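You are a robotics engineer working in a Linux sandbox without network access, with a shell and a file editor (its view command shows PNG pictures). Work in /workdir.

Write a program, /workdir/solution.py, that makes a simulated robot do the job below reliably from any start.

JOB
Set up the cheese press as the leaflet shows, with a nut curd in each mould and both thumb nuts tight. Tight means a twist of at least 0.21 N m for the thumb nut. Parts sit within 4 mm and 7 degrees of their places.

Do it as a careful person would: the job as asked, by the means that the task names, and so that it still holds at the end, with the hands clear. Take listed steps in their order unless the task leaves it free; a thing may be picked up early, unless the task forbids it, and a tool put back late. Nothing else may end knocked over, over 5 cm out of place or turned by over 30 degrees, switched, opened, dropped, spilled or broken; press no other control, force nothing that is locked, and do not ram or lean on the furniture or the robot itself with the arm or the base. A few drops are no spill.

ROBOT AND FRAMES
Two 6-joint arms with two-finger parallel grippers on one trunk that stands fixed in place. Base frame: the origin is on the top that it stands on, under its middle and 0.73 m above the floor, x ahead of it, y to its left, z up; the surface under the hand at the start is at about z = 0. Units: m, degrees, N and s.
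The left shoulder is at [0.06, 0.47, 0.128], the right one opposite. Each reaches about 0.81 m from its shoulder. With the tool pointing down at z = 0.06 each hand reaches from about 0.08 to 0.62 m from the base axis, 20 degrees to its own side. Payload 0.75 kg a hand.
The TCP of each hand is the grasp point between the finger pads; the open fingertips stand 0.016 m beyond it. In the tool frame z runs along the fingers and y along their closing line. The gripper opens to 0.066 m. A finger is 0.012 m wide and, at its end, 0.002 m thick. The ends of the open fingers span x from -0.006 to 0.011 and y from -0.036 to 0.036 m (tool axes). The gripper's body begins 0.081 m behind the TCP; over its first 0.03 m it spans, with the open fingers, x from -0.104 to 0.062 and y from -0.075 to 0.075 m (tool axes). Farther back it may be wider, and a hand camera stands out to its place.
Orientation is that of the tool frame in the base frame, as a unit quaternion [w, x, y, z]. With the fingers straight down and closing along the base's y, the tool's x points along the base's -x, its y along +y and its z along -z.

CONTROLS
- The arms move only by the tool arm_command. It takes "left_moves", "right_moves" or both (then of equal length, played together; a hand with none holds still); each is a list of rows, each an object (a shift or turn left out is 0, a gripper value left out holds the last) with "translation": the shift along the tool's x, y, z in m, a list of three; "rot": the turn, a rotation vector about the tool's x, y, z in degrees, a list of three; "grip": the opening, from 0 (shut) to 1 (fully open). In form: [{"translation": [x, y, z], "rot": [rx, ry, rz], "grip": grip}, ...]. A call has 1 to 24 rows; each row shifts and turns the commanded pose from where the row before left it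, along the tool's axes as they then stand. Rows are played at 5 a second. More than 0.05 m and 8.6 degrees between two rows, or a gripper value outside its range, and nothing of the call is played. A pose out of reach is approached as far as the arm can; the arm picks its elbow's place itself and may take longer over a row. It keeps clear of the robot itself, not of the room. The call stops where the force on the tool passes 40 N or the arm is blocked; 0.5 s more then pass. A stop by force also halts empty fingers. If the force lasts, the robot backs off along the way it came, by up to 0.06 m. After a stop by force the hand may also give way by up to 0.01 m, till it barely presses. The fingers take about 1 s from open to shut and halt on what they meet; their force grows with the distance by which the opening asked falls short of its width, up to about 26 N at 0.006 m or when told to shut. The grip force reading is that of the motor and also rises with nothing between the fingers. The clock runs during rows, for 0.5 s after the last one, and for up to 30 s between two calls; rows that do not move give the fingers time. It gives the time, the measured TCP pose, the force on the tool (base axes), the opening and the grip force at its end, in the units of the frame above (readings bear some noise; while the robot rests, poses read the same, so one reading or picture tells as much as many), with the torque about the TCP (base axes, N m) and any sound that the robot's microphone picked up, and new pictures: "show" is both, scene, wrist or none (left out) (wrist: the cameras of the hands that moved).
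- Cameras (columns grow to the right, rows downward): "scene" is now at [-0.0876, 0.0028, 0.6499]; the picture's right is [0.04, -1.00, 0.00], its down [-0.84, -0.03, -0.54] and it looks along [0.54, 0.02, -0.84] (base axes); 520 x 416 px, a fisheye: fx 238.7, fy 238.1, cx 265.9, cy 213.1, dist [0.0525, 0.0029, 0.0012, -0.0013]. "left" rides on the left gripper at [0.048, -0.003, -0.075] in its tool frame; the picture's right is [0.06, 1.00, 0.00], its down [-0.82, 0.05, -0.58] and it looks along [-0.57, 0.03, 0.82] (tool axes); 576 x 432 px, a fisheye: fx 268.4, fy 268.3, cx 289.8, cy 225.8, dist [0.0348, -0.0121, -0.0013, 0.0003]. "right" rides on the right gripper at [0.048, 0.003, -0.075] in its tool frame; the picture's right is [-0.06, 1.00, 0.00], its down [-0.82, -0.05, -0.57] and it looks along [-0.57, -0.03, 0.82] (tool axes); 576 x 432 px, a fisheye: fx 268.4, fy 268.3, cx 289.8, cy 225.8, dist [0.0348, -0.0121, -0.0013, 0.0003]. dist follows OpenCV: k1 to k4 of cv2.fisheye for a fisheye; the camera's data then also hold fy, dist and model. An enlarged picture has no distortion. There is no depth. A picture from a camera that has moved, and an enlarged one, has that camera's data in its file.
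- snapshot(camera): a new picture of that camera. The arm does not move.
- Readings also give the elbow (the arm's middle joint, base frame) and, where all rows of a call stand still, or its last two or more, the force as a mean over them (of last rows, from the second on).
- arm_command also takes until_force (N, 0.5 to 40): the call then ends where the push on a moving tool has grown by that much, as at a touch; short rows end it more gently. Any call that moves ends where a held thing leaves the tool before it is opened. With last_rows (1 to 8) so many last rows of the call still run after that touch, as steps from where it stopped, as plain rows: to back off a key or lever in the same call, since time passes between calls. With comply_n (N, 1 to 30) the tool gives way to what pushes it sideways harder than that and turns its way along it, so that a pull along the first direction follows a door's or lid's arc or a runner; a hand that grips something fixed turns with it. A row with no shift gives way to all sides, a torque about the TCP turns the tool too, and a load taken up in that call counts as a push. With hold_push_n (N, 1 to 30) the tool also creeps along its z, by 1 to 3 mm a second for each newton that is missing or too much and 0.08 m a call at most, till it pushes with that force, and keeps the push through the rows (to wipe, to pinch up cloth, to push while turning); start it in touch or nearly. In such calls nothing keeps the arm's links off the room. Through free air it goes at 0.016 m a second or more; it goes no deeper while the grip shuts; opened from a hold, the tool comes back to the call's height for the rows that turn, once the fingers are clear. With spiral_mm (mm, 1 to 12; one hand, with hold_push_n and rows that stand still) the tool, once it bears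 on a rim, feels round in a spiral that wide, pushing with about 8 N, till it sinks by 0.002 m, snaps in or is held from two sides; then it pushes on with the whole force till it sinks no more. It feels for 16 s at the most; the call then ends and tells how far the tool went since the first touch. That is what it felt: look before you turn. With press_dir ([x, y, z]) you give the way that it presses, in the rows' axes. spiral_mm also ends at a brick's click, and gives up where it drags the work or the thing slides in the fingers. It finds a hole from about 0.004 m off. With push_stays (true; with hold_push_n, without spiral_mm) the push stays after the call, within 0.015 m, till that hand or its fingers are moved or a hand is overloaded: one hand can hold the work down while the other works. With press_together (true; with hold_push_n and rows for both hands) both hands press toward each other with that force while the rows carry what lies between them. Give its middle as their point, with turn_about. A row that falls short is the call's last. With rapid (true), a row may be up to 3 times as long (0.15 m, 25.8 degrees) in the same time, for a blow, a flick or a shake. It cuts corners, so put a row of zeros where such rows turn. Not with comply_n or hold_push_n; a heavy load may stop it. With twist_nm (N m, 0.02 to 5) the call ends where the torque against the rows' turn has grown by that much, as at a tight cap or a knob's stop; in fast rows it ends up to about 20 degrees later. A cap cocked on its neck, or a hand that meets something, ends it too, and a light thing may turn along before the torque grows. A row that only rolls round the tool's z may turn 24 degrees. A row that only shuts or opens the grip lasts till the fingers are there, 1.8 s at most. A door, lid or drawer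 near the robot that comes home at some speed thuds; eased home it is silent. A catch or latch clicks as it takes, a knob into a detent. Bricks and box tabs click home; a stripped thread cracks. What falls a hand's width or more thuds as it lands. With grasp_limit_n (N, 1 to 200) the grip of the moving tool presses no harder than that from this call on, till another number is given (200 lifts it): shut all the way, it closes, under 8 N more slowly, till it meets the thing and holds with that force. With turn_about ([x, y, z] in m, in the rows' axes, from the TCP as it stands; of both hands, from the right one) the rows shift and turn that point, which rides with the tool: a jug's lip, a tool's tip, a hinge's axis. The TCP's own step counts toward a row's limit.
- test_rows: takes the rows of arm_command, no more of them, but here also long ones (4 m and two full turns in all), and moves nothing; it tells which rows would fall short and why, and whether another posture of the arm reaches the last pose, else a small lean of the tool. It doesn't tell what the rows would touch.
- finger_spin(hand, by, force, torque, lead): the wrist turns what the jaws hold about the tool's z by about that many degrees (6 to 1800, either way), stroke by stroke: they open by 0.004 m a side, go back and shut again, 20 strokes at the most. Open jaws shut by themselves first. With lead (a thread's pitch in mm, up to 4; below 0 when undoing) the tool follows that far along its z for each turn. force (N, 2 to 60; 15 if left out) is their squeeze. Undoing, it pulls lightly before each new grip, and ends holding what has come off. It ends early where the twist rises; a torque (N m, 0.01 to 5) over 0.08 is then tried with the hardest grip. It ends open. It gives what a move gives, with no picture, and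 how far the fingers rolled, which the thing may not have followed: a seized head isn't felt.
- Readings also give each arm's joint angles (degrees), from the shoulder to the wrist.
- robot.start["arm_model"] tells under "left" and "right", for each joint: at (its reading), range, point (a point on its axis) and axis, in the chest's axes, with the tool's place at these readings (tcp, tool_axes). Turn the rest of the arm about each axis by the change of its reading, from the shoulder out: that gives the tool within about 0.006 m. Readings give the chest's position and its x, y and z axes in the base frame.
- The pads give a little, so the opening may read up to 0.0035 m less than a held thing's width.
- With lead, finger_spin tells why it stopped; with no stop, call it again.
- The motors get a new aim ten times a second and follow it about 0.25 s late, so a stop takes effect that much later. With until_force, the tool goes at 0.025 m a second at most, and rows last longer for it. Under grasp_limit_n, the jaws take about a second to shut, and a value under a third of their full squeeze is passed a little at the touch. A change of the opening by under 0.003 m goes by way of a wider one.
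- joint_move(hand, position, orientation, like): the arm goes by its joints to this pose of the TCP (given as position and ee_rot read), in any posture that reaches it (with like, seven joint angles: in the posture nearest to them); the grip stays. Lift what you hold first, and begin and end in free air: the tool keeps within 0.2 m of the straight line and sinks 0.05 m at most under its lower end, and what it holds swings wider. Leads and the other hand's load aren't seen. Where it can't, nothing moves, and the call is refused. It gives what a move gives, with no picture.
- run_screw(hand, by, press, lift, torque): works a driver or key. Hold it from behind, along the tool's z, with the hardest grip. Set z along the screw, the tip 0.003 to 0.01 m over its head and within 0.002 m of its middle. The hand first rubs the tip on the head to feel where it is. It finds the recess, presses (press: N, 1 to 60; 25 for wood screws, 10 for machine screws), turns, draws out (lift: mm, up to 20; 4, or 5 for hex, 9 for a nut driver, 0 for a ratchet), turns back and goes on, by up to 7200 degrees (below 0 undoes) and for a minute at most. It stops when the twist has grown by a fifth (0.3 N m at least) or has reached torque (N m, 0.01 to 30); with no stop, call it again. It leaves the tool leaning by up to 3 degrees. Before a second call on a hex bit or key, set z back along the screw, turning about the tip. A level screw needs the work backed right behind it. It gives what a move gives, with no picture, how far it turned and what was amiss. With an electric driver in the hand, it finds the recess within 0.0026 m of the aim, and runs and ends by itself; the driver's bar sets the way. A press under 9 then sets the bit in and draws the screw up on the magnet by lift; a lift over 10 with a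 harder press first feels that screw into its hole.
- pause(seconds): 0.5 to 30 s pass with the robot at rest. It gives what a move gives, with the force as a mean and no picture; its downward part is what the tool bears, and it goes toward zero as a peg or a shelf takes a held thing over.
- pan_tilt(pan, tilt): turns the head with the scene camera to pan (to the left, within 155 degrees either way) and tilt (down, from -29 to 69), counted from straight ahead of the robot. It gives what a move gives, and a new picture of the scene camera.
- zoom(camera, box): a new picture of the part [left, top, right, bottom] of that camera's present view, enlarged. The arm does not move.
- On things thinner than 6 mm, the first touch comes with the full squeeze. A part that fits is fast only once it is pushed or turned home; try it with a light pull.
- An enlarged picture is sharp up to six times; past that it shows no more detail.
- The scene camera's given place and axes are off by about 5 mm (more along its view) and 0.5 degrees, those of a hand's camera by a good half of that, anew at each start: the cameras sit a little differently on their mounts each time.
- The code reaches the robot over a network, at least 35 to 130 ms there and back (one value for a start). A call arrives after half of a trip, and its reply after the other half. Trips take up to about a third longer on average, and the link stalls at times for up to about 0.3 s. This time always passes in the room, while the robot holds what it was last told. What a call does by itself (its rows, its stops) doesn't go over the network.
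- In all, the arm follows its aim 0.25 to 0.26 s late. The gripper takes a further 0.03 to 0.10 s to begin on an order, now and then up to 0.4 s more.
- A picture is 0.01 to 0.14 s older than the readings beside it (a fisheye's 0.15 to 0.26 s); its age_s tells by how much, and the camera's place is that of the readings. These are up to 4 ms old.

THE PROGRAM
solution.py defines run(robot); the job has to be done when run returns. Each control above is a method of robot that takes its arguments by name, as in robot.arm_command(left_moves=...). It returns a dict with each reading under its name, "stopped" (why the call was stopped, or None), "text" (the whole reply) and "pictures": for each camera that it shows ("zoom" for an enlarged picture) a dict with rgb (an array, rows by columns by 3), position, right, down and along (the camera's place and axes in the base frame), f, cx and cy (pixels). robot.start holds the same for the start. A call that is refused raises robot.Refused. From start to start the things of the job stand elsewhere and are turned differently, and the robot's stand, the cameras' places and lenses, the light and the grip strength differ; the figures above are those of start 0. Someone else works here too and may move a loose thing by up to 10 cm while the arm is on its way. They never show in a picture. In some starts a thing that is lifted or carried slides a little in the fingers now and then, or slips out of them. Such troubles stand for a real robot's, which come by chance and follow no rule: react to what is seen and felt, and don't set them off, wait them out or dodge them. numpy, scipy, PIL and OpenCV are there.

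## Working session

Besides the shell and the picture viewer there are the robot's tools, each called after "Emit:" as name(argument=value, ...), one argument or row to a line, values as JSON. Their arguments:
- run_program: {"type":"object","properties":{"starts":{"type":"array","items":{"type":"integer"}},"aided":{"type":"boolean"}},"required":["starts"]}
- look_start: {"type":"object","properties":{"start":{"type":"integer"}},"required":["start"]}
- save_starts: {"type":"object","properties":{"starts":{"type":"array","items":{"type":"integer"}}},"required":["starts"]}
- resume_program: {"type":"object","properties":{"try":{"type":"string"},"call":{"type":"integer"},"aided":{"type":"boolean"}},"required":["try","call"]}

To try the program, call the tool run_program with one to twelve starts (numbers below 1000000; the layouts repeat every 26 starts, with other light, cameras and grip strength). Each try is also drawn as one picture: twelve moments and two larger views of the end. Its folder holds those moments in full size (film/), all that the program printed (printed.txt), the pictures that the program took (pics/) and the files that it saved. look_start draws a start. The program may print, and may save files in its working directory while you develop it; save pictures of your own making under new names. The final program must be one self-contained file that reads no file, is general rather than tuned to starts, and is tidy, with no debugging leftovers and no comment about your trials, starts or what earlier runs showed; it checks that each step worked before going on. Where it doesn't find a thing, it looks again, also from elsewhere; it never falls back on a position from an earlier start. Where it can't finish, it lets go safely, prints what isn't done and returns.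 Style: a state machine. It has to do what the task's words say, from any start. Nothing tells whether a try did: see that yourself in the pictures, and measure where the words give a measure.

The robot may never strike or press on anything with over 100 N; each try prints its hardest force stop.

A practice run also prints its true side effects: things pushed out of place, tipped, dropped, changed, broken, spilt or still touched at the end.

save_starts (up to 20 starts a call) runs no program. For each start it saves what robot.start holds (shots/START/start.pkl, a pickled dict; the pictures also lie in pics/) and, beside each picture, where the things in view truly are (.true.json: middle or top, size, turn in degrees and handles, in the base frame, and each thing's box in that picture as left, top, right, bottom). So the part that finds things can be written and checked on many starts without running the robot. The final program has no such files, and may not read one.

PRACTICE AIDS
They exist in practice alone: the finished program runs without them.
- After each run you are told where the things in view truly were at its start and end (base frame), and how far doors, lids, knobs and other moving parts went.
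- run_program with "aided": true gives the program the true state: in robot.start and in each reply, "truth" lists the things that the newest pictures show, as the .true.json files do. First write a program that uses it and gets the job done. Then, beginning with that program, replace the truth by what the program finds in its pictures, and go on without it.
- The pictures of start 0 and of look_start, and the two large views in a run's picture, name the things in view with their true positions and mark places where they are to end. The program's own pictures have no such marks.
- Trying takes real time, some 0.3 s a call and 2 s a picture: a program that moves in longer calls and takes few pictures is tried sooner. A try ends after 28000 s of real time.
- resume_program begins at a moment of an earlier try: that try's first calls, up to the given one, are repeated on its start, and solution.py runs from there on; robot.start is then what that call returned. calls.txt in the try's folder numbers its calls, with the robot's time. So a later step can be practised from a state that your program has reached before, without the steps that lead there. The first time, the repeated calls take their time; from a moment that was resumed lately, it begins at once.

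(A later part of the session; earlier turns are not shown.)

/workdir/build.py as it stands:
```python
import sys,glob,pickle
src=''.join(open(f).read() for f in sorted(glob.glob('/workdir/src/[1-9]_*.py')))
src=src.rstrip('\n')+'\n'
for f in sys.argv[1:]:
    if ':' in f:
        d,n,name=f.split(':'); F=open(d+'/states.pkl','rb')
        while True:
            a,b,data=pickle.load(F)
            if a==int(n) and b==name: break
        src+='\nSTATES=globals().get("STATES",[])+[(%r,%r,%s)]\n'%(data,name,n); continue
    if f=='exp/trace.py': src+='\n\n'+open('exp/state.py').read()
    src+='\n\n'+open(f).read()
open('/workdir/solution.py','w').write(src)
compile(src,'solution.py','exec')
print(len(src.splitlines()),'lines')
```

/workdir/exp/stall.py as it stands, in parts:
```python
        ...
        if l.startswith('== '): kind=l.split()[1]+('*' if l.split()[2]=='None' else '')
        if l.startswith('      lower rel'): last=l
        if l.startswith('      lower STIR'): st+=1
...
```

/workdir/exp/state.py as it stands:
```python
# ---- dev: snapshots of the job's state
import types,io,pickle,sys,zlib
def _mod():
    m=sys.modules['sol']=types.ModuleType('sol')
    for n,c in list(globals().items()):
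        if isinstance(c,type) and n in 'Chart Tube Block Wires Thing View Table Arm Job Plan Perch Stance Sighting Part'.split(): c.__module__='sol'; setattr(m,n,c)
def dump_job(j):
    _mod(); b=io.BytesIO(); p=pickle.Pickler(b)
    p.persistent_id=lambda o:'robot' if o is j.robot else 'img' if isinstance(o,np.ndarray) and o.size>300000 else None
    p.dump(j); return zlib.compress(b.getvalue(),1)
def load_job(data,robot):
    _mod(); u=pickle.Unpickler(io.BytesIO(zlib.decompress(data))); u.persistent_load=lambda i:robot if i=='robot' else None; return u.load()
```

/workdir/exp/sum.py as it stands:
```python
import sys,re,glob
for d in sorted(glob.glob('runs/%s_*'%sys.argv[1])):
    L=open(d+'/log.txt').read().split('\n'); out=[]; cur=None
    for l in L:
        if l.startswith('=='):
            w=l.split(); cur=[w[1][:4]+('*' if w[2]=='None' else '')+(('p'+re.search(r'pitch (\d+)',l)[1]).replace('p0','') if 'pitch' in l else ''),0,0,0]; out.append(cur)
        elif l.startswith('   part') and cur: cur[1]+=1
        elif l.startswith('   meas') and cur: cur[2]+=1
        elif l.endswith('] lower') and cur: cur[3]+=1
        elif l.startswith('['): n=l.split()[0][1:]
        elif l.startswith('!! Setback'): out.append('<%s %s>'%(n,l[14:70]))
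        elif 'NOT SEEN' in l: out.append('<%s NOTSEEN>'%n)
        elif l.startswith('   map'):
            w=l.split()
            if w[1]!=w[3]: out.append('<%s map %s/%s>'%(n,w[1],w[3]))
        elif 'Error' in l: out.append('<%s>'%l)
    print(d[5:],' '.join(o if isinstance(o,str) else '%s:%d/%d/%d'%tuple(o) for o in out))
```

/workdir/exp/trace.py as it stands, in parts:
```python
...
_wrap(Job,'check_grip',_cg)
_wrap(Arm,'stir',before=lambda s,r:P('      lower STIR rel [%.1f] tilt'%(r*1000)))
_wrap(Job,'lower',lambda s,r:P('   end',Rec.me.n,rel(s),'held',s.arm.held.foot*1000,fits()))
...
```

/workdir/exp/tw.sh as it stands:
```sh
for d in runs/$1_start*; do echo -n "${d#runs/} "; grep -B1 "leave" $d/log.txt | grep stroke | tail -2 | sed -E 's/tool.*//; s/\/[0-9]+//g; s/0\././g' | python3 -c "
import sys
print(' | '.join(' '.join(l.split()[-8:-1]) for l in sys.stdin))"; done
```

```bash
cd /workdir; for d in runs/04[567]*; do echo $d; grep -E "lower|end" $d/log.txt | sed -E 's/ all:.*//; s/ +/ /g; s/ lower rel //; s/ tilt.*, ([-0-9.]+)\]$/F\1/; s/ lower STIR rel/S/; s/ tilt$//' | tr '\n' ' '; echo; done
```

```text
runs/045_start161
[492 566s] lower [ 0.1 -0.1 57. ]F3.8 [ 0.1 -0.1 56.7]F15.4 S [1.7] [ 0. -0.3 56.7]F13.8 S [2.4] [-1.4 -0.6 56.9]F1.9 [-1.4 -0.6 56.9]F8.4 [-1.3 -0.6 56.9]F13.5 S [3.1] [-0.3 -1.7 56.9]F0.6 [-0.6 -1.4 56.7]F9.4 [-0.5 -1.3 56.8]F10.0 S [3.8] [ 1.6 0.3 52.8]F1.6 [ 1.6 0.4 52.6]F2.1 [ 1.5 0.8 49.6]F4.9 [ 1.6 0.8 47. ]F4.9 [ 1.7 0.9 41. ]F4.1 [ 1.6 0.9 37. ]F4.1 [ 1.6 0.8 33.2]F3.8 [ 1.6 1. 28.9]F12.0 S [1.7] [ 1.6 1. 29. ]F5.8 [ 1.6 1. 29. ]F12.8 S [2.4] [ 1.7 0.6 28.9]F9.4 [ 1.6 0.6 28.8]F14.4 S [3.1] [ 2. 0.2 26.1]F-3.3 [ 2. 0.3 26.1]F2.0 [ 1.6 0.3 23.3]F3.4 [ 1.5 0.5 17.5]F4.7 [ 1.5 0.3 13.5]F5.0 [1.6 0.4 8.6]F5.0 [1.7 0.6 4. ]F4.5 [1.6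 0.5 2.8]F4.7 [1.6 0.4 0.4]F6.7  end 530 rel [1.5 0.5 0.2] tilt [0.1 0.6] yaw -0.15 held [-22.1 -0.1 16.9]  seat {('bar', 0)} OK base:0.80/377[0.4,-0.1,-0.,] bar:93/337 c97 follower:65/53 c70 follower:64/48 c64 curd:00/0 c50 curd:00/0 c50 mould:72/156 c99 mould:70/126 c97 disc:00/0 c50 disc:00/0 c50 [('m-1', -41.9, 0.4, 16.0), ('d1', 41.7, -0.6, 16.0), ('d-1', -41.7, 0.0, 16.0)] 
runs/046_start158
[478 539s] lower [-0.4 -0.5 56. ]F1.4 [-0.6 -0.5 53.7]F2.3 [-0.4 -0.7 52.2]F2.7 [-0.4 -0.3 49.8]F2.0 [-0.1 -0.5 47.3]F2.1 [-0.3 -0.8 43.7]F2.2 [ 0.4 -0.6 40.3]F1.8 [ 0.5 -0.8 35.2]F2.5 [ 0.8 -0.6 30.4]F3.4 [ 0.5 -0.9 26.4]F5.7 [ 0.4 -0.9 22.2]F7.2 [ 0.1 -0.8 17.2]F7.2 [-0. -0.7 13.6]F4.7 [ 0.4 -0.7 8.8]F6.5 [ 0.3 -0.8 4.8]F10.7 [ 0.3 -0.9 4.2]F9.9 [ 0.8 -0.8 -0.1]F6.2  end 496 rel [ 0.9 -0.8 0.4] tilt [-0.8 0.3] yaw -0.33 held [ 1.6 0.1 17.4]  seat {('bar', 0)} OK base:0.77/406[-0.1,-0.,-0.,] bar:92/329 c94 follower:79/82 c60 follower:65/53 c62 curd:00/0 c50 curd:00/0 c50 mould:73/212 c99 mould:71/162 c99 disc:00/0 c50 disc:00/0 c50 [('m-1', -40.7, -0.8, 16.0), ('d1', 41.3, 0.2, 16.0), ('d-1', -41.3, 0.2, 16.0)] 
runs/047_start159
[549 725s] lower [-0.6 0.8 53.9]F3.3 [-0.5 0.5 52.4]F2.3 [-0.4 0.8 51. ]F4.0 [-0.7 0.2 48.5]F3.3 [-0.5 0.7 45.7]F2.3 [-0.6 0.6 40.4]F2.7 [-0.5 0.8 35.9]F3.3 [-0.4 0.6 31. ]F3.4 [ 0.1 0.8 27.6]F12.3 S [1.7] [ 0.4 0.5 25. ]F1.0 [ 0.3 0.6 24.1]F3.3 [-0.2 0.5 21.4]F3.4 [ 0.2 0.5 15.9]F2.9 [ 0.5 0.3 11. ]F3.1 [0.1 0.4 5.8]F3.1 [0.1 0.3 3. ]F3.6 [0.4 0.4 1.2]F3.8 [ 0.4 0.3 -0.5]F2.7  end 569 rel [ 0.3 0. -0.6] tilt [ 0.2 -0.1] yaw -0.00 held [ 0.9 0. 18.4]  seat {('bar', 0)} OK base:0.73/343[0.2,-0.1,-0.,] bar:87/387 c79 follower:92/40 c52 follower:76/49 c72 curd:00/0 c50 curd:00/0 c50 mould:82/130 c97 mould:79/112 c96 disc:00/0 c50 disc:00/0 c50 [('m-1', -43.5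, 1.5, 16.0), ('d1', 41.8, -0.2, 16.0), ('d-1', -41.6, 1.3, 16.0)] 
```

```bash
cd /workdir && python3 build.py exp/trace.py && awk 'length>120' src/*.py
```

```text
2094 lines
```

Emit:
run_program(
  starts=[66,164,165,166,167,168,144,185,51,65,67,68],
)

```text
start 66: the program ran to its end; ended at 1917 s after 1263 calls; force stops 0; side effects: none; picture: runs/048_start66/film.png
truly, at the start (base frame, m): press base middle [0.164, 0.152, 0.079], turned -89.0 degrees; drain disc middle [0.206, -0.116, 0.015], turned -17.0 degrees; drain disc middle [0.301, -0.317, 0.015], turned -91.0 degrees; cheese mould middle [0.507, 0.312, 0.035], turned -137.0 degrees; cheese mould middle [0.484, -0.238, 0.035], turned 2.0 degrees; nut curd middle [0.397, 0.279, 0.024], turned -33.0 degrees; nut curd middle [0.176, -0.341, 0.02], turned 147.0 degrees; wooden follower middle [0.322, 0.262, 0.028], turned 109.0 degrees; wooden follower middle [0.267, -0.207, 0.028], turned -50.0 degrees; press spring middle [0.225, 0.318, 0.022], turned -59.0 degrees; press spring middle [0.283, -0.016, 0.022], turned 7.0 degrees; cross bar middle [0.405, 0.015, 0.016], turned -100.0 degrees; thumb nut middle [0.291, 0.36, 0.012], turned 147.0 degrees; thumb nut middle [0.507, -0.316, 0.018], turned 134.0 degrees; red cloth middle [0.339, -0.514, 0.005], its own corners [[0.474, -0.444, 0.001], [0.467, -0.589, 0.001], [0.217, -0.615, 0.001], [0.209, -0.478, 0.001]], 56% lying open; cream cloth middle [0.357, 0.5, 0.009], its own corners [[0.234, 0.405, 0.001], [0.241, 0.556, 0.001], [0.479, 0.6, 0.001], [0.478, 0.44, 0.001]], 43% lying open
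truly, at the end (base frame, m): press base middle [0.161, 0.159, 0.079], turned -89.0 degrees; cheese mould middle [0.165, 0.117, 0.046], turned -106.0 degrees; cheese mould middle [0.164, 0.2, 0.046], turned -67.0 degrees; wooden follower middle [0.158, 0.201, 0.077], turned 121.0 degrees; wooden follower middle [0.159, 0.117, 0.077], turned 169.0 degrees; press spring middle [0.152, 0.259, 0.118], turned -98.0 degrees; press spring middle [0.155, 0.059, 0.119], turned 87.0 degrees; cross bar middle [0.157, 0.159, 0.101], turned -89.0 degrees; thumb nut middle [0.151, 0.259, 0.138], turned 51.0 degrees; thumb nut middle [0.153, 0.059, 0.138], turned 148.0 degrees; cream cloth middle [0.357, 0.5, 0.009], its own corners [[0.234, 0.405, 0.001], [0.241, 0.556, 0.001], [0.479, 0.6, 0.001], [0.478, 0.44, 0.001]], 43% lying open; red cloth middle [0.339, -0.514, 0.005], its own corners [[0.474, -0.444, 0.001], [0.467, -0.589, 0.001], [0.217, -0.615, 0.001], [0.209, -0.478, 0.001]], 56% lying open; green prep board middle [0.35, -0.009, 0.005], turned -90.0 degrees
Setback in reach: the curd does not rest as it seemed to
Setback in reach: the bar is no longer where it was
The press is set up and both thumb nuts are tight.

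start 164: the program ran to its end; ended at 1204 s after 851 calls; force stops 0; side effects: none; picture: runs/048_start164/film.png
truly, at the start (base frame, m): press base middle [0.303, 0.033, 0.083], turned -90.0 degrees; drain disc middle [0.375, 0.315, 0.015], turned 100.0 degrees; drain disc middle [0.322, -0.252, 0.015], turned 57.0 degrees; cheese mould middle [0.161, 0.32, 0.03], turned 107.0 degrees; cheese mould middle [0.537, -0.282, 0.03], turned -89.0 degrees; nut curd middle [0.458, 0.405, 0.02], turned 172.0 degrees; nut curd middle [0.444, -0.262, 0.024], turned 152.0 degrees; wooden follower middle [0.465, 0.249, 0.028], turned -100.0 degrees; wooden follower middle [0.194, -0.254, 0.028], turned -124.0 degrees; press spring middle [0.379, 0.16, 0.022], turned 54.0 degrees; press spring middle [0.19, 0.024, 0.022], turned 171.0 degrees; cross bar middle [0.477, 0.015, 0.016], turned -100.0 degrees; thumb nut middle [0.354, 0.226, 0.018], turned -169.0 degrees; thumb nut middle [0.192, -0.142, 0.018], turned 55.0 degrees; green prep board middle [0.348, 0.032, 0.005], turned -90.0 degrees; leaflet middle [0.627, 0.03, 0.133], turned -91.0 degrees
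truly, at the end (base frame, m): press base middle [0.304, 0.033, 0.083], turned -90.0 degrees; cheese mould middle [0.304, 0.075, 0.051], turned 17.0 degrees; cheese mould middle [0.304, -0.008, 0.051], turned -72.0 degrees; wooden follower middle [0.304, 0.075, 0.082], turned -80.0 degrees; wooden follower middle [0.305, -0.008, 0.082], turned -124.0 degrees; press spring middle [0.304, 0.132, 0.124], turned 34.0 degrees; press spring middle [0.303, -0.066, 0.124], turned -168.0 degrees; cross bar middle [0.304, 0.032, 0.106], turned -90.0 degrees; thumb nut middle [0.304, 0.133, 0.144], turned 62.0 degrees; thumb nut middle [0.303, -0.067, 0.144], turned -172.0 degrees; red cloth middle [0.339, -0.464, 0.005], its own corners [[0.474, -0.394, 0.001], [0.467, -0.539, 0.001], [0.217, -0.565, 0.001], [0.209, -0.428, 0.001]], 56% lying open; cream cloth middle [0.357, 0.55, 0.009], its own corners [[0.234, 0.455, 0.001], [0.241, 0.606, 0.001], [0.479, 0.65, 0.001], [0.478, 0.49, 0.001]], 43% lying open; green prep board middle [0.348, 0.032, 0.005], turned -90.0 degrees
Setback in lift: the curd is not seen in the fingers
Setback in recover: the right arm stopped in row 1 (right hand): the held thing left the tool; the commanded pose is now the measured one
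The press is set up and both thumb nuts are tight.

start 165: the program ran to its end; ended at 1301 s after 953 calls; force stops 0; side effects: none; picture: runs/048_start165/film.png
truly, at the start (base frame, m): press base middle [0.252, 0.073, 0.082], turned 173.0 degrees; drain disc middle [0.31, 0.194, 0.015], turned 124.0 degrees; drain disc middle [0.427, -0.277, 0.015], turned 89.0 degrees; cheese mould middle [0.209, 0.332, 0.035], turned -171.0 degrees; cheese mould middle [0.347, -0.346, 0.035], turned 1.0 degrees; nut curd middle [0.481, 0.348, 0.024], turned 79.0 degrees; nut curd middle [0.524, -0.354, 0.02], turned 156.0 degrees; wooden follower middle [0.443, 0.221, 0.028], turned 22.0 degrees; wooden follower middle [0.169, -0.111, 0.023], turned -2.0 degrees; press spring middle [0.536, 0.233, 0.012], turned -135.0 degrees; press spring middle [0.484, -0.022, 0.022], turned 33.0 degrees; cross bar middle [0.425, -0.01, 0.016], turned -90.0 degrees; thumb nut middle [0.163, 0.236, 0.008], turned 157.0 degrees; thumb nut middle [0.343, -0.068, 0.018], turned -24.0 degrees; green prep board middle [0.35, -0.01, 0.005], turned -90.0 degrees; cream cloth middle [0.357, 0.5, 0.009], its own corners [[0.234, 0.405, 0.001], [0.241, 0.556, 0.001], [0.479, 0.6, 0.001], [0.478, 0.44, 0.001]], 43% lying open
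truly, at the end (base frame, m): press base middle [0.252, 0.073, 0.082], turned 173.0 degrees; cheese mould middle [0.211, 0.078, 0.049], turned -179.0 degrees; cheese mould middle [0.296, 0.067, 0.05], turned -26.0 degrees; wooden follower middle [0.21, 0.078, 0.08], turned 54.0 degrees; wooden follower middle [0.296, 0.066, 0.081], turned -29.0 degrees; press spring middle [0.151, 0.085, 0.121], turned -114.0 degrees; press spring middle [0.35, 0.06, 0.125], turned 29.0 degrees; cross bar middle [0.253, 0.072, 0.105], turned -7.0 degrees; thumb nut middle [0.152, 0.086, 0.141], turned 79.0 degrees; thumb nut middle [0.351, 0.06, 0.145], turned 103.0 degrees; cream cloth middle [0.357, 0.5, 0.009], its own corners [[0.234, 0.405, 0.001], [0.241, 0.556, 0.001], [0.479, 0.6, 0.001], [0.478, 0.44, 0.001]], 43% lying open; red cloth middle [0.339, -0.514, 0.005], its own corners [[0.474, -0.444, 0.001], [0.467, -0.589, 0.001], [0.217, -0.615, 0.001], [0.209, -0.478, 0.001]], 56% lying open; green prep board middle [0.35, -0.01, 0.005], turned -90.0 degrees
Setback in reach: the spring is no longer where it was
The press is set up and both thumb nuts are tight.

start 166: the program ran to its end; ended at 1029 s after 785 calls; force stops 0; side effects: none; picture: runs/048_start166/film.png
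truly, at the start (base frame, m): press base middle [0.305, -0.01, 0.083], turned -90.0 degrees; drain disc middle [0.399, 0.365, 0.011], turned 128.0 degrees; drain disc middle [0.187, -0.344, 0.014], turned -103.0 degrees; cheese mould middle [0.265, 0.317, 0.035], turned 155.0 degrees; cheese mould middle [0.512, -0.368, 0.031], turned -116.0 degrees; nut curd middle [0.36, 0.216, 0.024], turned 26.0 degrees; nut curd middle [0.262, -0.277, 0.024], turned 18.0 degrees; wooden follower middle [0.437, 0.207, 0.028], turned 170.0 degrees; wooden follower middle [0.369, -0.328, 0.028], turned 62.0 degrees; press spring middle [0.173, -0.018, 0.012], turned -162.0 degrees; press spring middle [0.273, -0.345, 0.022], turned 104.0 degrees; cross bar middle [0.425, -0.01, 0.016], turned -90.0 degrees; thumb nut middle [0.497, 0.183, 0.018], turned 2.0 degrees; thumb nut middle [0.179, -0.117, 0.01], turned 147.0 degrees; green prep board middle [0.35, -0.01, 0.005], turned -90.0 degrees; leaflet middle [0.627, -0.02, 0.133], turned -91.0 degrees
truly, at the end (base frame, m): press base middle [0.306, -0.01, 0.083], turned -90.0 degrees; cheese mould middle [0.305, 0.03, 0.051], turned -86.0 degrees; cheese mould middle [0.306, -0.052, 0.051], turned 47.0 degrees; wooden follower middle [0.305, 0.03, 0.082], turned -171.0 degrees; wooden follower middle [0.306, -0.051, 0.082], turned 51.0 degrees; press spring middle [0.305, 0.089, 0.124], turned 178.0 degrees; press spring middle [0.305, -0.109, 0.124], turned 103.0 degrees; cross bar middle [0.306, -0.01, 0.106], turned -90.0 degrees; thumb nut middle [0.306, 0.09, 0.144], turned -97.0 degrees; thumb nut middle [0.305, -0.11, 0.144], turned -124.0 degrees; cream cloth middle [0.357, 0.5, 0.009], its own corners [[0.234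, 0.405, 0.001], [0.241, 0.556, 0.001], [0.479, 0.6, 0.001], [0.478, 0.44, 0.001]], 43% lying open; red cloth middle [0.339, -0.514, 0.005], its own corners [[0.474, -0.444, 0.001], [0.467, -0.589, 0.001], [0.217, -0.615, 0.001], [0.209, -0.478, 0.001]], 56% lying open; green prep board middle [0.35, -0.01, 0.005], turned -90.0 degrees
The press is set up and both thumb nuts are tight.

start 167: the program ran to its end; ended at 1060 s after 776 calls; force stops 0; side effects: none; picture: runs/048_start167/film.png
truly, at the start (base frame, m): press base middle [0.305, 0.04, 0.083], turned -90.0 degrees; drain disc middle [0.29, 0.281, 0.015], turned -50.0 degrees; drain disc middle [0.146, -0.271, 0.005], turned -171.0 degrees; cheese mould middle [0.445, 0.303, 0.035], turned 66.0 degrees; cheese mould middle [0.516, -0.32, 0.03], turned 175.0 degrees; nut curd middle [0.177, 0.237, 0.02], turned 94.0 degrees; nut curd middle [0.179, -0.155, 0.021], turned 88.0 degrees; wooden follower middle [0.169, 0.158, 0.023], turned -24.0 degrees; wooden follower middle [0.18, 0.013, 0.025], turned -172.0 degrees; press spring middle [0.319, 0.222, 0.022], turned -163.0 degrees; press spring middle [0.242, -0.292, 0.022], turned -153.0 degrees; cross bar middle [0.441, 0.055, 0.016], turned -73.0 degrees; thumb nut middle [0.201, 0.357, 0.018], turned -23.0 degrees; thumb nut middle [0.306, -0.306, 0.018], turned 172.0 degrees; red cloth middle [0.339, -0.464, 0.005], its own corners [[0.474, -0.394, 0.001], [0.467, -0.539, 0.001], [0.217, -0.565, 0.001], [0.209, -0.428, 0.001]], 56% lying open; cream cloth middle [0.357, 0.55, 0.009], its own corners [[0.234, 0.455, 0.001], [0.241, 0.606, 0.001], [0.479, 0.65, 0.001], [0.478, 0.49, 0.001]], 43% lying open
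truly, at the end (base frame, m): press base middle [0.305, 0.04, 0.083], turned -90.0 degrees; cheese mould middle [0.306, -0.002, 0.051], turned 86.0 degrees; cheese mould middle [0.305, 0.083, 0.051], turned 88.0 degrees; wooden follower middle [0.304, 0.082, 0.082], turned -84.0 degrees; wooden follower middle [0.307, -0.002, 0.082], turned -113.0 degrees; press spring middle [0.305, 0.14, 0.124], turned -164.0 degrees; press spring middle [0.305, -0.059, 0.124], turned -152.0 degrees; cross bar middle [0.305, 0.04, 0.106], turned -90.0 degrees; thumb nut middle [0.306, 0.14, 0.144], turned -168.0 degrees; thumb nut middle [0.305, -0.06, 0.144], turned -80.0 degrees; red cloth middle [0.339, -0.464, 0.005], its own corners [[0.474, -0.394, 0.001], [0.467, -0.539, 0.001], [0.217, -0.565, 0.001], [0.209, -0.428, 0.001]], 56% lying open; cream cloth middle [0.357, 0.55, 0.009], its own corners [[0.234, 0.455, 0.001], [0.241, 0.606, 0.001], [0.479, 0.65, 0.001], [0.478, 0.49, 0.001]], 43% lying open; green prep board middle [0.35, 0.04, 0.005], turned -90.0 degrees
The press is set up and both thumb nuts are tight.

start 168: the program ran to its end; ended at 1170 s after 825 calls; force stops 0; side effects: none; picture: runs/048_start168/film.png
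truly, at the start (base frame, m): press base middle [0.305, -0.11, 0.083], turned -90.0 degrees; drain disc middle [0.141, -0.016, 0.005], turned -54.0 degrees; drain disc middle [0.416, -0.442, 0.015], turned -10.0 degrees; cheese mould middle [0.537, 0.207, 0.03], turned -17.0 degrees; cheese mould middle [0.375, -0.314, 0.035], turned -5.0 degrees; nut curd middle [0.273, 0.227, 0.024], turned -33.0 degrees; nut curd middle [0.217, -0.006, 0.024], turned -101.0 degrees; wooden follower middle [0.425, 0.054, 0.028], turned 79.0 degrees; wooden follower middle [0.326, -0.396, 0.028], turned 117.0 degrees; press spring middle [0.301, 0.113, 0.022], turned 27.0 degrees; press spring middle [0.177, -0.309, 0.012], turned 36.0 degrees; cross bar middle [0.425, -0.11, 0.016], turned -90.0 degrees; thumb nut middle [0.378, 0.185, 0.018], turned -173.0 degrees; thumb nut middle [0.217, -0.163, 0.018], turned -74.0 degrees; green prep board middle [0.35, -0.11, 0.005], turned -90.0 degrees; leaflet middle [0.632, -0.114, 0.133], turned -91.0 degrees
truly, at the end (base frame, m): press base middle [0.304, -0.109, 0.083], turned -89.0 degrees; cheese mould middle [0.304, -0.152, 0.051], turned -156.0 degrees; cheese mould middle [0.302, -0.068, 0.051], turned -14.0 degrees; wooden follower middle [0.302, -0.069, 0.082], turned -70.0 degrees; wooden follower middle [0.305, -0.151, 0.082], turned 119.0 degrees; press spring middle [0.301, -0.008, 0.124], turned -72.0 degrees; press spring middle [0.305, -0.208, 0.124], turned 28.0 degrees; cross bar middle [0.303, -0.109, 0.106], turned -89.0 degrees; thumb nut middle [0.302, -0.009, 0.144], turned 71.0 degrees; thumb nut middle [0.305, -0.209, 0.144], turned 78.0 degrees; cream cloth middle [0.357, 0.4, 0.009], its own corners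 [[0.234, 0.305, 0.001], [0.241, 0.456, 0.001], [0.479, 0.501, 0.001], [0.478, 0.34, 0.001]], 43% lying open; red cloth middle [0.34, -0.614, 0.005], its own corners [[0.475, -0.544, 0.001], [0.468, -0.689, 0.001], [0.217, -0.715, 0.001], [0.21, -0.578, 0.001]], 56% lying open; green prep board middle [0.35, -0.11, 0.005], turned -90.0 degrees; leaflet middle [0.632, -0.114, 0.133], turned -91.0 degrees
The press is set up and both thumb nuts are tight.

start 144: the program ran to its end; ended at 1495 s after 1061 calls; force stops 0; side effects: none; picture: runs/048_start144/film.png
truly, at the start (base frame, m): press base middle [0.164, 0.152, 0.079], turned -89.0 degrees; drain disc middle [0.206, -0.116, 0.015], turned -17.0 degrees; drain disc middle [0.301, -0.317, 0.015], turned -91.0 degrees; cheese mould middle [0.507, 0.312, 0.035], turned -137.0 degrees; cheese mould middle [0.484, -0.238, 0.035], turned 2.0 degrees; nut curd middle [0.397, 0.279, 0.024], turned -33.0 degrees; nut curd middle [0.176, -0.341, 0.02], turned 147.0 degrees; wooden follower middle [0.322, 0.262, 0.028], turned 109.0 degrees; wooden follower middle [0.267, -0.207, 0.028], turned -50.0 degrees; press spring middle [0.225, 0.318, 0.022], turned -59.0 degrees; press spring middle [0.283, -0.016, 0.022], turned 7.0 degrees; cross bar middle [0.405, 0.015, 0.016], turned -100.0 degrees; thumb nut middle [0.291, 0.36, 0.012], turned 147.0 degrees; thumb nut middle [0.507, -0.316, 0.018], turned 134.0 degrees; red cloth middle [0.339, -0.514, 0.005], its own corners [[0.474, -0.444, 0.001], [0.467, -0.589, 0.001], [0.217, -0.615, 0.001], [0.209, -0.478, 0.001]], 56% lying open; cream cloth middle [0.357, 0.5, 0.009], its own corners [[0.234, 0.405, 0.001], [0.241, 0.556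, 0.001], [0.479, 0.6, 0.001], [0.478, 0.44, 0.001]], 43% lying open
truly, at the end (base frame, m): press base middle [0.164, 0.152, 0.079], turned -89.0 degrees; cheese mould middle [0.168, 0.111, 0.046], turned -105.0 degrees; cheese mould middle [0.166, 0.194, 0.046], turned -67.0 degrees; wooden follower middle [0.161, 0.193, 0.077], turned 120.0 degrees; wooden follower middle [0.162, 0.111, 0.077], turned 169.0 degrees; press spring middle [0.155, 0.251, 0.118], turned -98.0 degrees; press spring middle [0.158, 0.052, 0.119], turned 38.0 degrees; cross bar middle [0.16, 0.151, 0.101], turned -89.0 degrees; thumb nut middle [0.153, 0.252, 0.138], turned 48.0 degrees; thumb nut middle [0.156, 0.052, 0.139], turned 162.0 degrees; cream cloth middle [0.357, 0.5, 0.009], its own corners [[0.234, 0.405, 0.001], [0.241, 0.556, 0.001], [0.479, 0.6, 0.001], [0.478, 0.44, 0.001]], 43% lying open; red cloth middle [0.339, -0.514, 0.005], its own corners [[0.474, -0.444, 0.001], [0.467, -0.589, 0.001], [0.217, -0.615, 0.001], [0.209, -0.478, 0.001]], 56% lying open; green prep board middle [0.35, -0.01, 0.005], turned -90.0 degrees
Setback in reach: the disc is no longer where it was
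The press is set up and both thumb nuts are tight.

start 185: the program ran to its end; ended at 1360 s after 1020 calls; force stops 0; side effects: none; picture: runs/048_start185/film.png
truly, at the start (base frame, m): press base middle [0.238, -0.126, 0.082], turned -170.0 degrees; drain disc middle [0.17, 0.196, 0.01], turned 22.0 degrees; drain disc middle [0.394, -0.349, 0.015], turned 82.0 degrees; cheese mould middle [0.507, 0.353, 0.031], turned -165.0 degrees; cheese mould middle [0.262, 0.021, 0.035], turned -171.0 degrees; nut curd middle [0.36, 0.223, 0.024], turned 135.0 degrees; nut curd middle [0.249, -0.387, 0.02], turned 81.0 degrees; wooden follower middle [0.394, 0.364, 0.024], turned 175.0 degrees; wooden follower middle [0.165, 0.016, 0.018], turned 149.0 degrees; press spring middle [0.171, 0.25, 0.008], turned -90.0 degrees; press spring middle [0.502, -0.08, 0.022], turned 76.0 degrees; cross bar middle [0.463, 0.083, 0.016], turned 98.0 degrees; thumb nut middle [0.286, 0.314, 0.018], turned -92.0 degrees; thumb nut middle [0.377, -0.287, 0.018], turned -122.0 degrees; green prep board middle [0.35, -0.01, 0.005], turned -90.0 degrees; leaflet middle [0.635, -0.012, 0.133], turned -90.0 degrees
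truly, at the end (base frame, m): press base middle [0.239, -0.126, 0.082], turned -171.0 degrees; cheese mould middle [0.196, -0.132, 0.049], turned 28.0 degrees; cheese mould middle [0.279, -0.12, 0.05], turned -163.0 degrees; wooden follower middle [0.278, -0.12, 0.081], turned -127.0 degrees; wooden follower middle [0.195, -0.132, 0.08], turned 167.0 degrees; press spring middle [0.336, -0.111, 0.124], turned 108.0 degrees; cross bar middle [0.238, -0.125, 0.105], turned -171.0 degrees; thumb nut middle [0.337, -0.111, 0.144], turned -169.0 degrees; thumb nut middle [0.139, -0.141, 0.141], turned -25.0 degrees; cream cloth middle [0.357, 0.5, 0.009], its own corners [[0.234, 0.405, 0.001], [0.241, 0.556, 0.001], [0.479, 0.601, 0.001], [0.478, 0.44, 0.001]], 43% lying open; red cloth middle [0.34, -0.514, 0.005], its own corners [[0.475, -0.444, 0.001], [0.468, -0.589, 0.001], [0.217, -0.615, 0.001], [0.21, -0.478, 0.001]], 56% lying open; green prep board middle [0.35, -0.01, 0.005], turned -90.0 degrees
The press is set up and both thumb nuts are tight.

start 51: the program ran to its end; ended at 1298 s after 931 calls; force stops 0; side effects: none; picture: runs/048_start51/film.png
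truly, at the start (base frame, m): press base middle [0.342, -0.061, 0.083], turned 94.0 degrees; drain disc middle [0.561, 0.254, 0.005], turned 114.0 degrees; drain disc middle [0.479, -0.354, 0.015], turned -163.0 degrees; cheese mould middle [0.253, 0.291, 0.035], turned -177.0 degrees; cheese mould middle [0.44, -0.25, 0.035], turned -90.0 degrees; nut curd middle [0.202, 0.012, 0.024], turned 76.0 degrees; nut curd middle [0.358, -0.32, 0.024], turned -10.0 degrees; wooden follower middle [0.166, 0.198, 0.023], turned 62.0 degrees; wooden follower middle [0.178, -0.112, 0.025], turned 15.0 degrees; press spring middle [0.162, 0.129, 0.012], turned -67.0 degrees; cross bar middle [0.425, -0.06, 0.016], turned -90.0 degrees; thumb nut middle [0.35, 0.108, 0.018], turned -177.0 degrees; thumb nut middle [0.173, -0.212, 0.008], turned 53.0 degrees; green prep board middle [0.35, -0.06, 0.005], turned -90.0 degrees; leaflet middle [0.634, -0.047, 0.133], turned -90.0 degrees; cream cloth middle [0.357, 0.45, 0.009], its own corners [[0.234, 0.355, 0.001], [0.241, 0.506, 0.001], [0.479, 0.551, 0.001], [0.478, 0.39, 0.001]], 43% lying open
truly, at the end (base frame, m): press base middle [0.346, -0.056, 0.083], turned 92.0 degrees; cheese mould middle [0.346, -0.097, 0.051], turned 114.0 degrees; cheese mould middle [0.344, -0.016, 0.051], turned -107.0 degrees; wooden follower middle [0.344, -0.016, 0.082], turned 154.0 degrees; wooden follower middle [0.346, -0.096, 0.082], turned 15.0 degrees; press spring middle [0.342, 0.044, 0.124], turned -90.0 degrees; press spring middle [0.348, -0.155, 0.124], turned 83.0 degrees; cross bar middle [0.345, -0.056, 0.106], turned -89.0 degrees; thumb nut middle [0.343, 0.044, 0.144], turned -174.0 degrees; thumb nut middle [0.349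, -0.156, 0.144], turned 159.0 degrees; cream cloth middle [0.357, 0.45, 0.009], its own corners [[0.234, 0.355, 0.001], [0.241, 0.506, 0.001], [0.479, 0.551, 0.001], [0.478, 0.39, 0.001]], 43% lying open; red cloth middle [0.34, -0.564, 0.005], its own corners [[0.475, -0.494, 0.001], [0.468, -0.639, 0.001], [0.217, -0.665, 0.001], [0.21, -0.528, 0.001]], 56% lying open; green prep board middle [0.35, -0.06, 0.005], turned -90.0 degrees
Setback in reach: the follower is no longer where it was
Setback in tighten: the left arm falls short of its aim
The press is set up and both thumb nuts are tight.

start 65: the program ran to its end; ended at 1145 s after 842 calls; force stops 0; side effects: none; picture: runs/048_start65/film.png
truly, at the start (base frame, m): press base middle [0.242, -0.104, 0.083], turned -96.0 degrees; drain disc middle [0.244, 0.26, 0.015], turned 81.0 degrees; drain disc middle [0.357, -0.411, 0.015], turned 10.0 degrees; cheese mould middle [0.524, 0.215, 0.031], turned -150.0 degrees; cheese mould middle [0.221, -0.41, 0.035], turned -40.0 degrees; nut curd middle [0.252, 0.181, 0.024], turned 73.0 degrees; nut curd middle [0.343, -0.232, 0.024], turned 132.0 degrees; wooden follower middle [0.328, 0.168, 0.028], turned -173.0 degrees; wooden follower middle [0.17, -0.304, 0.026], turned 123.0 degrees; press spring middle [0.434, 0.281, 0.008], turned 6.0 degrees; press spring middle [0.455, -0.208, 0.022], turned 81.0 degrees; cross bar middle [0.417, -0.101, 0.016], turned -91.0 degrees; thumb nut middle [0.303, 0.279, 0.008], turned 96.0 degrees; thumb nut middle [0.28, -0.3, 0.018], turned -126.0 degrees; green prep board middle [0.342, -0.1, 0.005], turned -91.0 degrees; cream cloth middle [0.357, 0.4, 0.009], its own corners [[0.234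, 0.305, 0.001], [0.241, 0.456, 0.001], [0.479, 0.5, 0.001], [0.478, 0.34, 0.001]], 43% lying open
truly, at the end (base frame, m): press base middle [0.242, -0.104, 0.083], turned -96.0 degrees; cheese mould middle [0.238, -0.145, 0.051], turned -35.0 degrees; cheese mould middle [0.245, -0.063, 0.051], turned -16.0 degrees; wooden follower middle [0.245, -0.063, 0.082], turned -9.0 degrees; wooden follower middle [0.239, -0.145, 0.082], turned 90.0 degrees; press spring middle [0.252, -0.005, 0.124], turned 46.0 degrees; press spring middle [0.23, -0.203, 0.124], turned 41.0 degrees; cross bar middle [0.241, -0.103, 0.106], turned -96.0 degrees; thumb nut middle [0.252, -0.004, 0.144], turned 84.0 degrees; thumb nut middle [0.231, -0.203, 0.144], turned -41.0 degrees; cream cloth middle [0.357, 0.4, 0.009], its own corners [[0.234, 0.305, 0.001], [0.241, 0.456, 0.001], [0.479, 0.5, 0.001], [0.478, 0.34, 0.001]], 43% lying open; red cloth middle [0.339, -0.614, 0.005], its own corners [[0.474, -0.544, 0.001], [0.467, -0.689, 0.001], [0.217, -0.715, 0.001], [0.209, -0.578, 0.001]], 56% lying open; green prep board middle [0.342, -0.1, 0.005], turned -91.0 degrees; leaflet middle [0.622, -0.183, 0.133], turned -90.0 degrees
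The press is set up and both thumb nuts are tight.

start 67: the program ran to its end; ended at 1802 s after 1095 calls; force stops 0; side effects: none; picture: runs/048_start67/film.png
truly, at the start (base frame, m): press base middle [0.305, -0.11, 0.083], turned -90.0 degrees; drain disc middle [0.514, 0.229, 0.014], turned -15.0 degrees; drain disc middle [0.451, -0.404, 0.015], turned -20.0 degrees; cheese mould middle [0.246, 0.226, 0.035], turned 53.0 degrees; cheese mould middle [0.428, -0.265, 0.035], turned 12.0 degrees; nut curd middle [0.17, -0.083, 0.019], turned 103.0 degrees; nut curd middle [0.208, -0.249, 0.024], turned -137.0 degrees; wooden follower middle [0.388, 0.205, 0.028], turned 66.0 degrees; wooden follower middle [0.306, -0.481, 0.025], turned 97.0 degrees; press spring middle [0.178, 0.056, 0.012], turned -89.0 degrees; press spring middle [0.2, -0.011, 0.022], turned -13.0 degrees; cross bar middle [0.471, -0.075, 0.016], turned 90.0 degrees; thumb nut middle [0.321, 0.246, 0.018], turned -23.0 degrees; thumb nut middle [0.31, -0.322, 0.018], turned 89.0 degrees; green prep board middle [0.35, -0.11, 0.005], turned -90.0 degrees; leaflet middle [0.623, -0.11, 0.133], turned -90.0 degrees
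truly, at the end (base frame, m): press base middle [0.305, -0.109, 0.083], turned -90.0 degrees; cheese mould middle [0.304, -0.151, 0.051], turned -27.0 degrees; cheese mould middle [0.303, -0.068, 0.051], turned -9.0 degrees; wooden follower middle [0.304, -0.068, 0.082], turned 116.0 degrees; wooden follower middle [0.304, -0.151, 0.082], turned 58.0 degrees; press spring middle [0.304, -0.209, 0.124], turned -41.0 degrees; press spring middle [0.304, -0.009, 0.124], turned -23.0 degrees; cross bar middle [0.304, -0.109, 0.106], turned 90.0 degrees; thumb nut middle [0.304, -0.009, 0.144], turned -156.0 degrees; thumb nut middle [0.305, -0.209, 0.144], turned -170.0 degrees; cream cloth middle [0.357, 0.4, 0.009], its own corners [[0.234, 0.305, 0.001], [0.241, 0.456, 0.001], [0.479, 0.501, 0.001], [0.478, 0.34, 0.001]], 43% lying open; red cloth middle [0.34, -0.614, 0.005], its own corners [[0.475, -0.544, 0.001], [0.468, -0.689, 0.001], [0.217, -0.715, 0.001], [0.21, -0.578, 0.001]], 56% lying open; green prep board middle [0.35, -0.11, 0.005], turned -90.0 degrees; leaflet middle [0.623, -0.11, 0.133], turned -90.0 degrees
Setback in lower: the left arm falls short of its aim
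The press is set up and both thumb nuts are tight.

start 68: the program ran to its end; ended at 1195 s after 847 calls; force stops 0; side effects: none; picture: runs/048_start68/film.png
truly, at the start (base frame, m): press base middle [0.299, -0.111, 0.083], turned -90.0 degrees; drain disc middle [0.48, 0.239, 0.015], turned 127.0 degrees; drain disc middle [0.247, -0.465, 0.015], turned -175.0 degrees; cheese mould middle [0.376, 0.2, 0.035], turned 8.0 degrees; cheese mould middle [0.505, -0.463, 0.031], turned -156.0 degrees; nut curd middle [0.164, 0.03, 0.019], turned -67.0 degrees; nut curd middle [0.325, -0.293, 0.024], turned 79.0 degrees; wooden follower middle [0.242, 0.245, 0.028], turned -104.0 degrees; wooden follower middle [0.33, -0.482, 0.025], turned -86.0 degrees; press spring middle [0.195, -0.062, 0.022], turned -151.0 degrees; press spring middle [0.455, -0.335, 0.022], turned 179.0 degrees; cross bar middle [0.448, -0.106, 0.016], turned -68.0 degrees; thumb nut middle [0.387, 0.133, 0.018], turned 171.0 degrees; thumb nut middle [0.189, -0.162, 0.018], turned 15.0 degrees; green prep board middle [0.344, -0.111, 0.005], turned -90.0 degrees; leaflet middle [0.623, -0.11, 0.133], turned -90.0 degrees
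truly, at the end (base frame, m): press base middle [0.298, -0.11, 0.083], turned -89.0 degrees; cheese mould middle [0.299, -0.151, 0.051], turned -41.0 degrees; cheese mould middle [0.298, -0.069, 0.051], turned 126.0 degrees; wooden follower middle [0.298, -0.07, 0.082], turned 58.0 degrees; wooden follower middle [0.299, -0.15, 0.082], turned -125.0 degrees; press spring middle [0.295, -0.009, 0.124], turned 179.0 degrees; press spring middle [0.299, -0.21, 0.124], turned 160.0 degrees; cross bar middle [0.298, -0.109, 0.106], turned -89.0 degrees; thumb nut middle [0.296, -0.01, 0.144], turned 63.0 degrees; thumb nut middle [0.3, -0.21, 0.144], turned 144.0 degrees; cream cloth middle [0.357, 0.4, 0.009], its own corners [[0.234, 0.305, 0.001], [0.241, 0.456, 0.001], [0.479, 0.5, 0.001], [0.478, 0.34, 0.001]], 43% lying open; red cloth middle [0.339, -0.614, 0.005], its own corners [[0.474, -0.544, 0.001], [0.467, -0.689, 0.001], [0.217, -0.715, 0.001], [0.209, -0.578, 0.001]], 56% lying open; green prep board middle [0.345, -0.11, 0.005], turned -90.0 degrees; leaflet middle [0.623, -0.11, 0.133], turned -90.0 degrees
The press is set up and both thumb nuts are tight.
```

```bash
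cd /workdir && ls && python3 exp/sum.py 048 | sed -E 's/ [a-z*]+(p[0-9]+)?:[345]\/[24]\/1//g; s/ perc:[045]\/0\/0//g' | cut -c1-300; bash exp/tw.sh 048; wc -l src/*
```

```text
build.py
dev.py
exp
mont.py
pics
runs
shots
solution.py
src
start0
sub.py
v
048_start144 discp15:0/0/0 <13 reach: the disc is no longer where it was | all:0.67/300> nutp15:7/2/1 perc:6/0/0
048_start164 curd:4/0/0 <195 lift: the curd is not seen in the fingers | all:0.88/128> <197 recover: the right arm stopped in row 1 (right hand): th> <202 NOTSEEN> nut:9/2/1
048_start165 barp15:4/4/2 spri*p15:0/0/0 <539 reach: the spring is no longer where it was | all:0.61/1> spri:4/4/2 nutp15:7/4/1 perc:3/0/0
048_start166 nut:11/2/1
048_start167 nutp15:9/2/1
048_start168 nutp15:8/2/1 perc:3/0/0
048_start185 nut:9/2/1
048_start51 foll:0/0/0 <301 reach: the follower is no longer where it was | all:0.58> nutp15:8/2/1 <801 tighten: the left arm falls short of its aim | > perc:3/0/0
048_start65 sprip45:6/2/1 nut:8/2/1 perc:3/0/0
048_start66 <336 map 7/8> <348 map 7/8> <348 map 7/8> <348 map 7/8> curdp58:0/0/0 <373 reach: the curd does not rest as it seemed to | all:0.67> <381 map 7/8> <394 map 7/8> <394 map 7/8> <394 map 7/8> follp15:4/8/1 bar:0/0/0 <574 reach: the bar is no longer where it was | all:0.36/162[> barp15:4/10/
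048_start67 follp15:4/8/2 <398 lower: the left arm falls short of its aim | > <556 NOTSEEN> <556 map 5/6> <580 NOTSEEN> <618 NOTSEEN> nutp15:8/2/1 perc:3/0/0
048_start68 nutp15:9/2/1 perc:3/0/0
048_start144 stroke 996 18:.44 2:.40 2:.42 | 9:.25 8:.24 8:.36 3:.29 3:.28 6:.30 5:.40
048_start164 15:.25 9:.18 9:.20 14:.31 6:.29 6:.12 6:.25 | 9:.18 11:.23 9:.25 7:.27 6:.31 5:.31 5:.34
048_start165 18:.12 18:.17 16:.21 13:.31 6:.31 6:.28 6:.33 | 3:.04 3:.01 -18:-.04 18:.04 18:.36 4:.41 2:.33
048_start166 stroke 725 18:.09 18:.16 16:.35 4:.37 3:.43 | 7:.29 6:.27 6:.37 3:.29 3:.32 5:.36 3:.35
048_start167 stroke 716 18:.11 18:.18 17:.34 5:.36 4:.42 | 5:.33 4:.28 4:.26 6:.28 6:.34 4:.34 4:.37
048_start168 765 18:.08 18:.15 16:.27 6:.26 6:.37 2:.35 | 7:.27 7:.24 7:.34 4:.30 4:.26 5:.36 3:.37
048_start185 18:.16 17:.27 7:.32 5:.26 5:.25 8:.42 2:.39 | 4:.29 4:.33 4:.28 4:.28 6:.29 6:.35 3:.32
048_start51 6:.31 6:.32 5:.32 5:.31 5:.34 5:.37 3:.35 | 3:.03 3:.00 3:.01 3:.03 -18:.01 18:.58 2:.53
048_start65 stroke 784 18:.16 16:.27 7:.31 5:.35 4:.35 | 14:.21 13:.30 6:.33 5:.33 5:.33 5:.34 5:.38
048_start66 stroke 1197 18:.29 7:.38 3:.39 | 6:.29 6:.24 6:.32 5:.26 5:.37 3:.31 3:.38
048_start67 1035 18:.09 18:.13 18:.22 11:.28 7:.33 5:.39 | 7:.24 7:.32 4:.32 4:.29 4:.31 5:.33 4:.35
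048_start68 788 18:.11 18:.13 18:.29 7:.33 5:.38 3:.37 | 7:.24 7:.26 6:.28 6:.27 6:.32 4:.30 4:.34
  218 src/1_geometry.py
  134 src/2_parts.py
  312 src/3_vision.py
  370 src/4_table.py
  223 src/5_arm.py
  220 src/6_plan.py
  505 src/7_job.py
 1982 total
```

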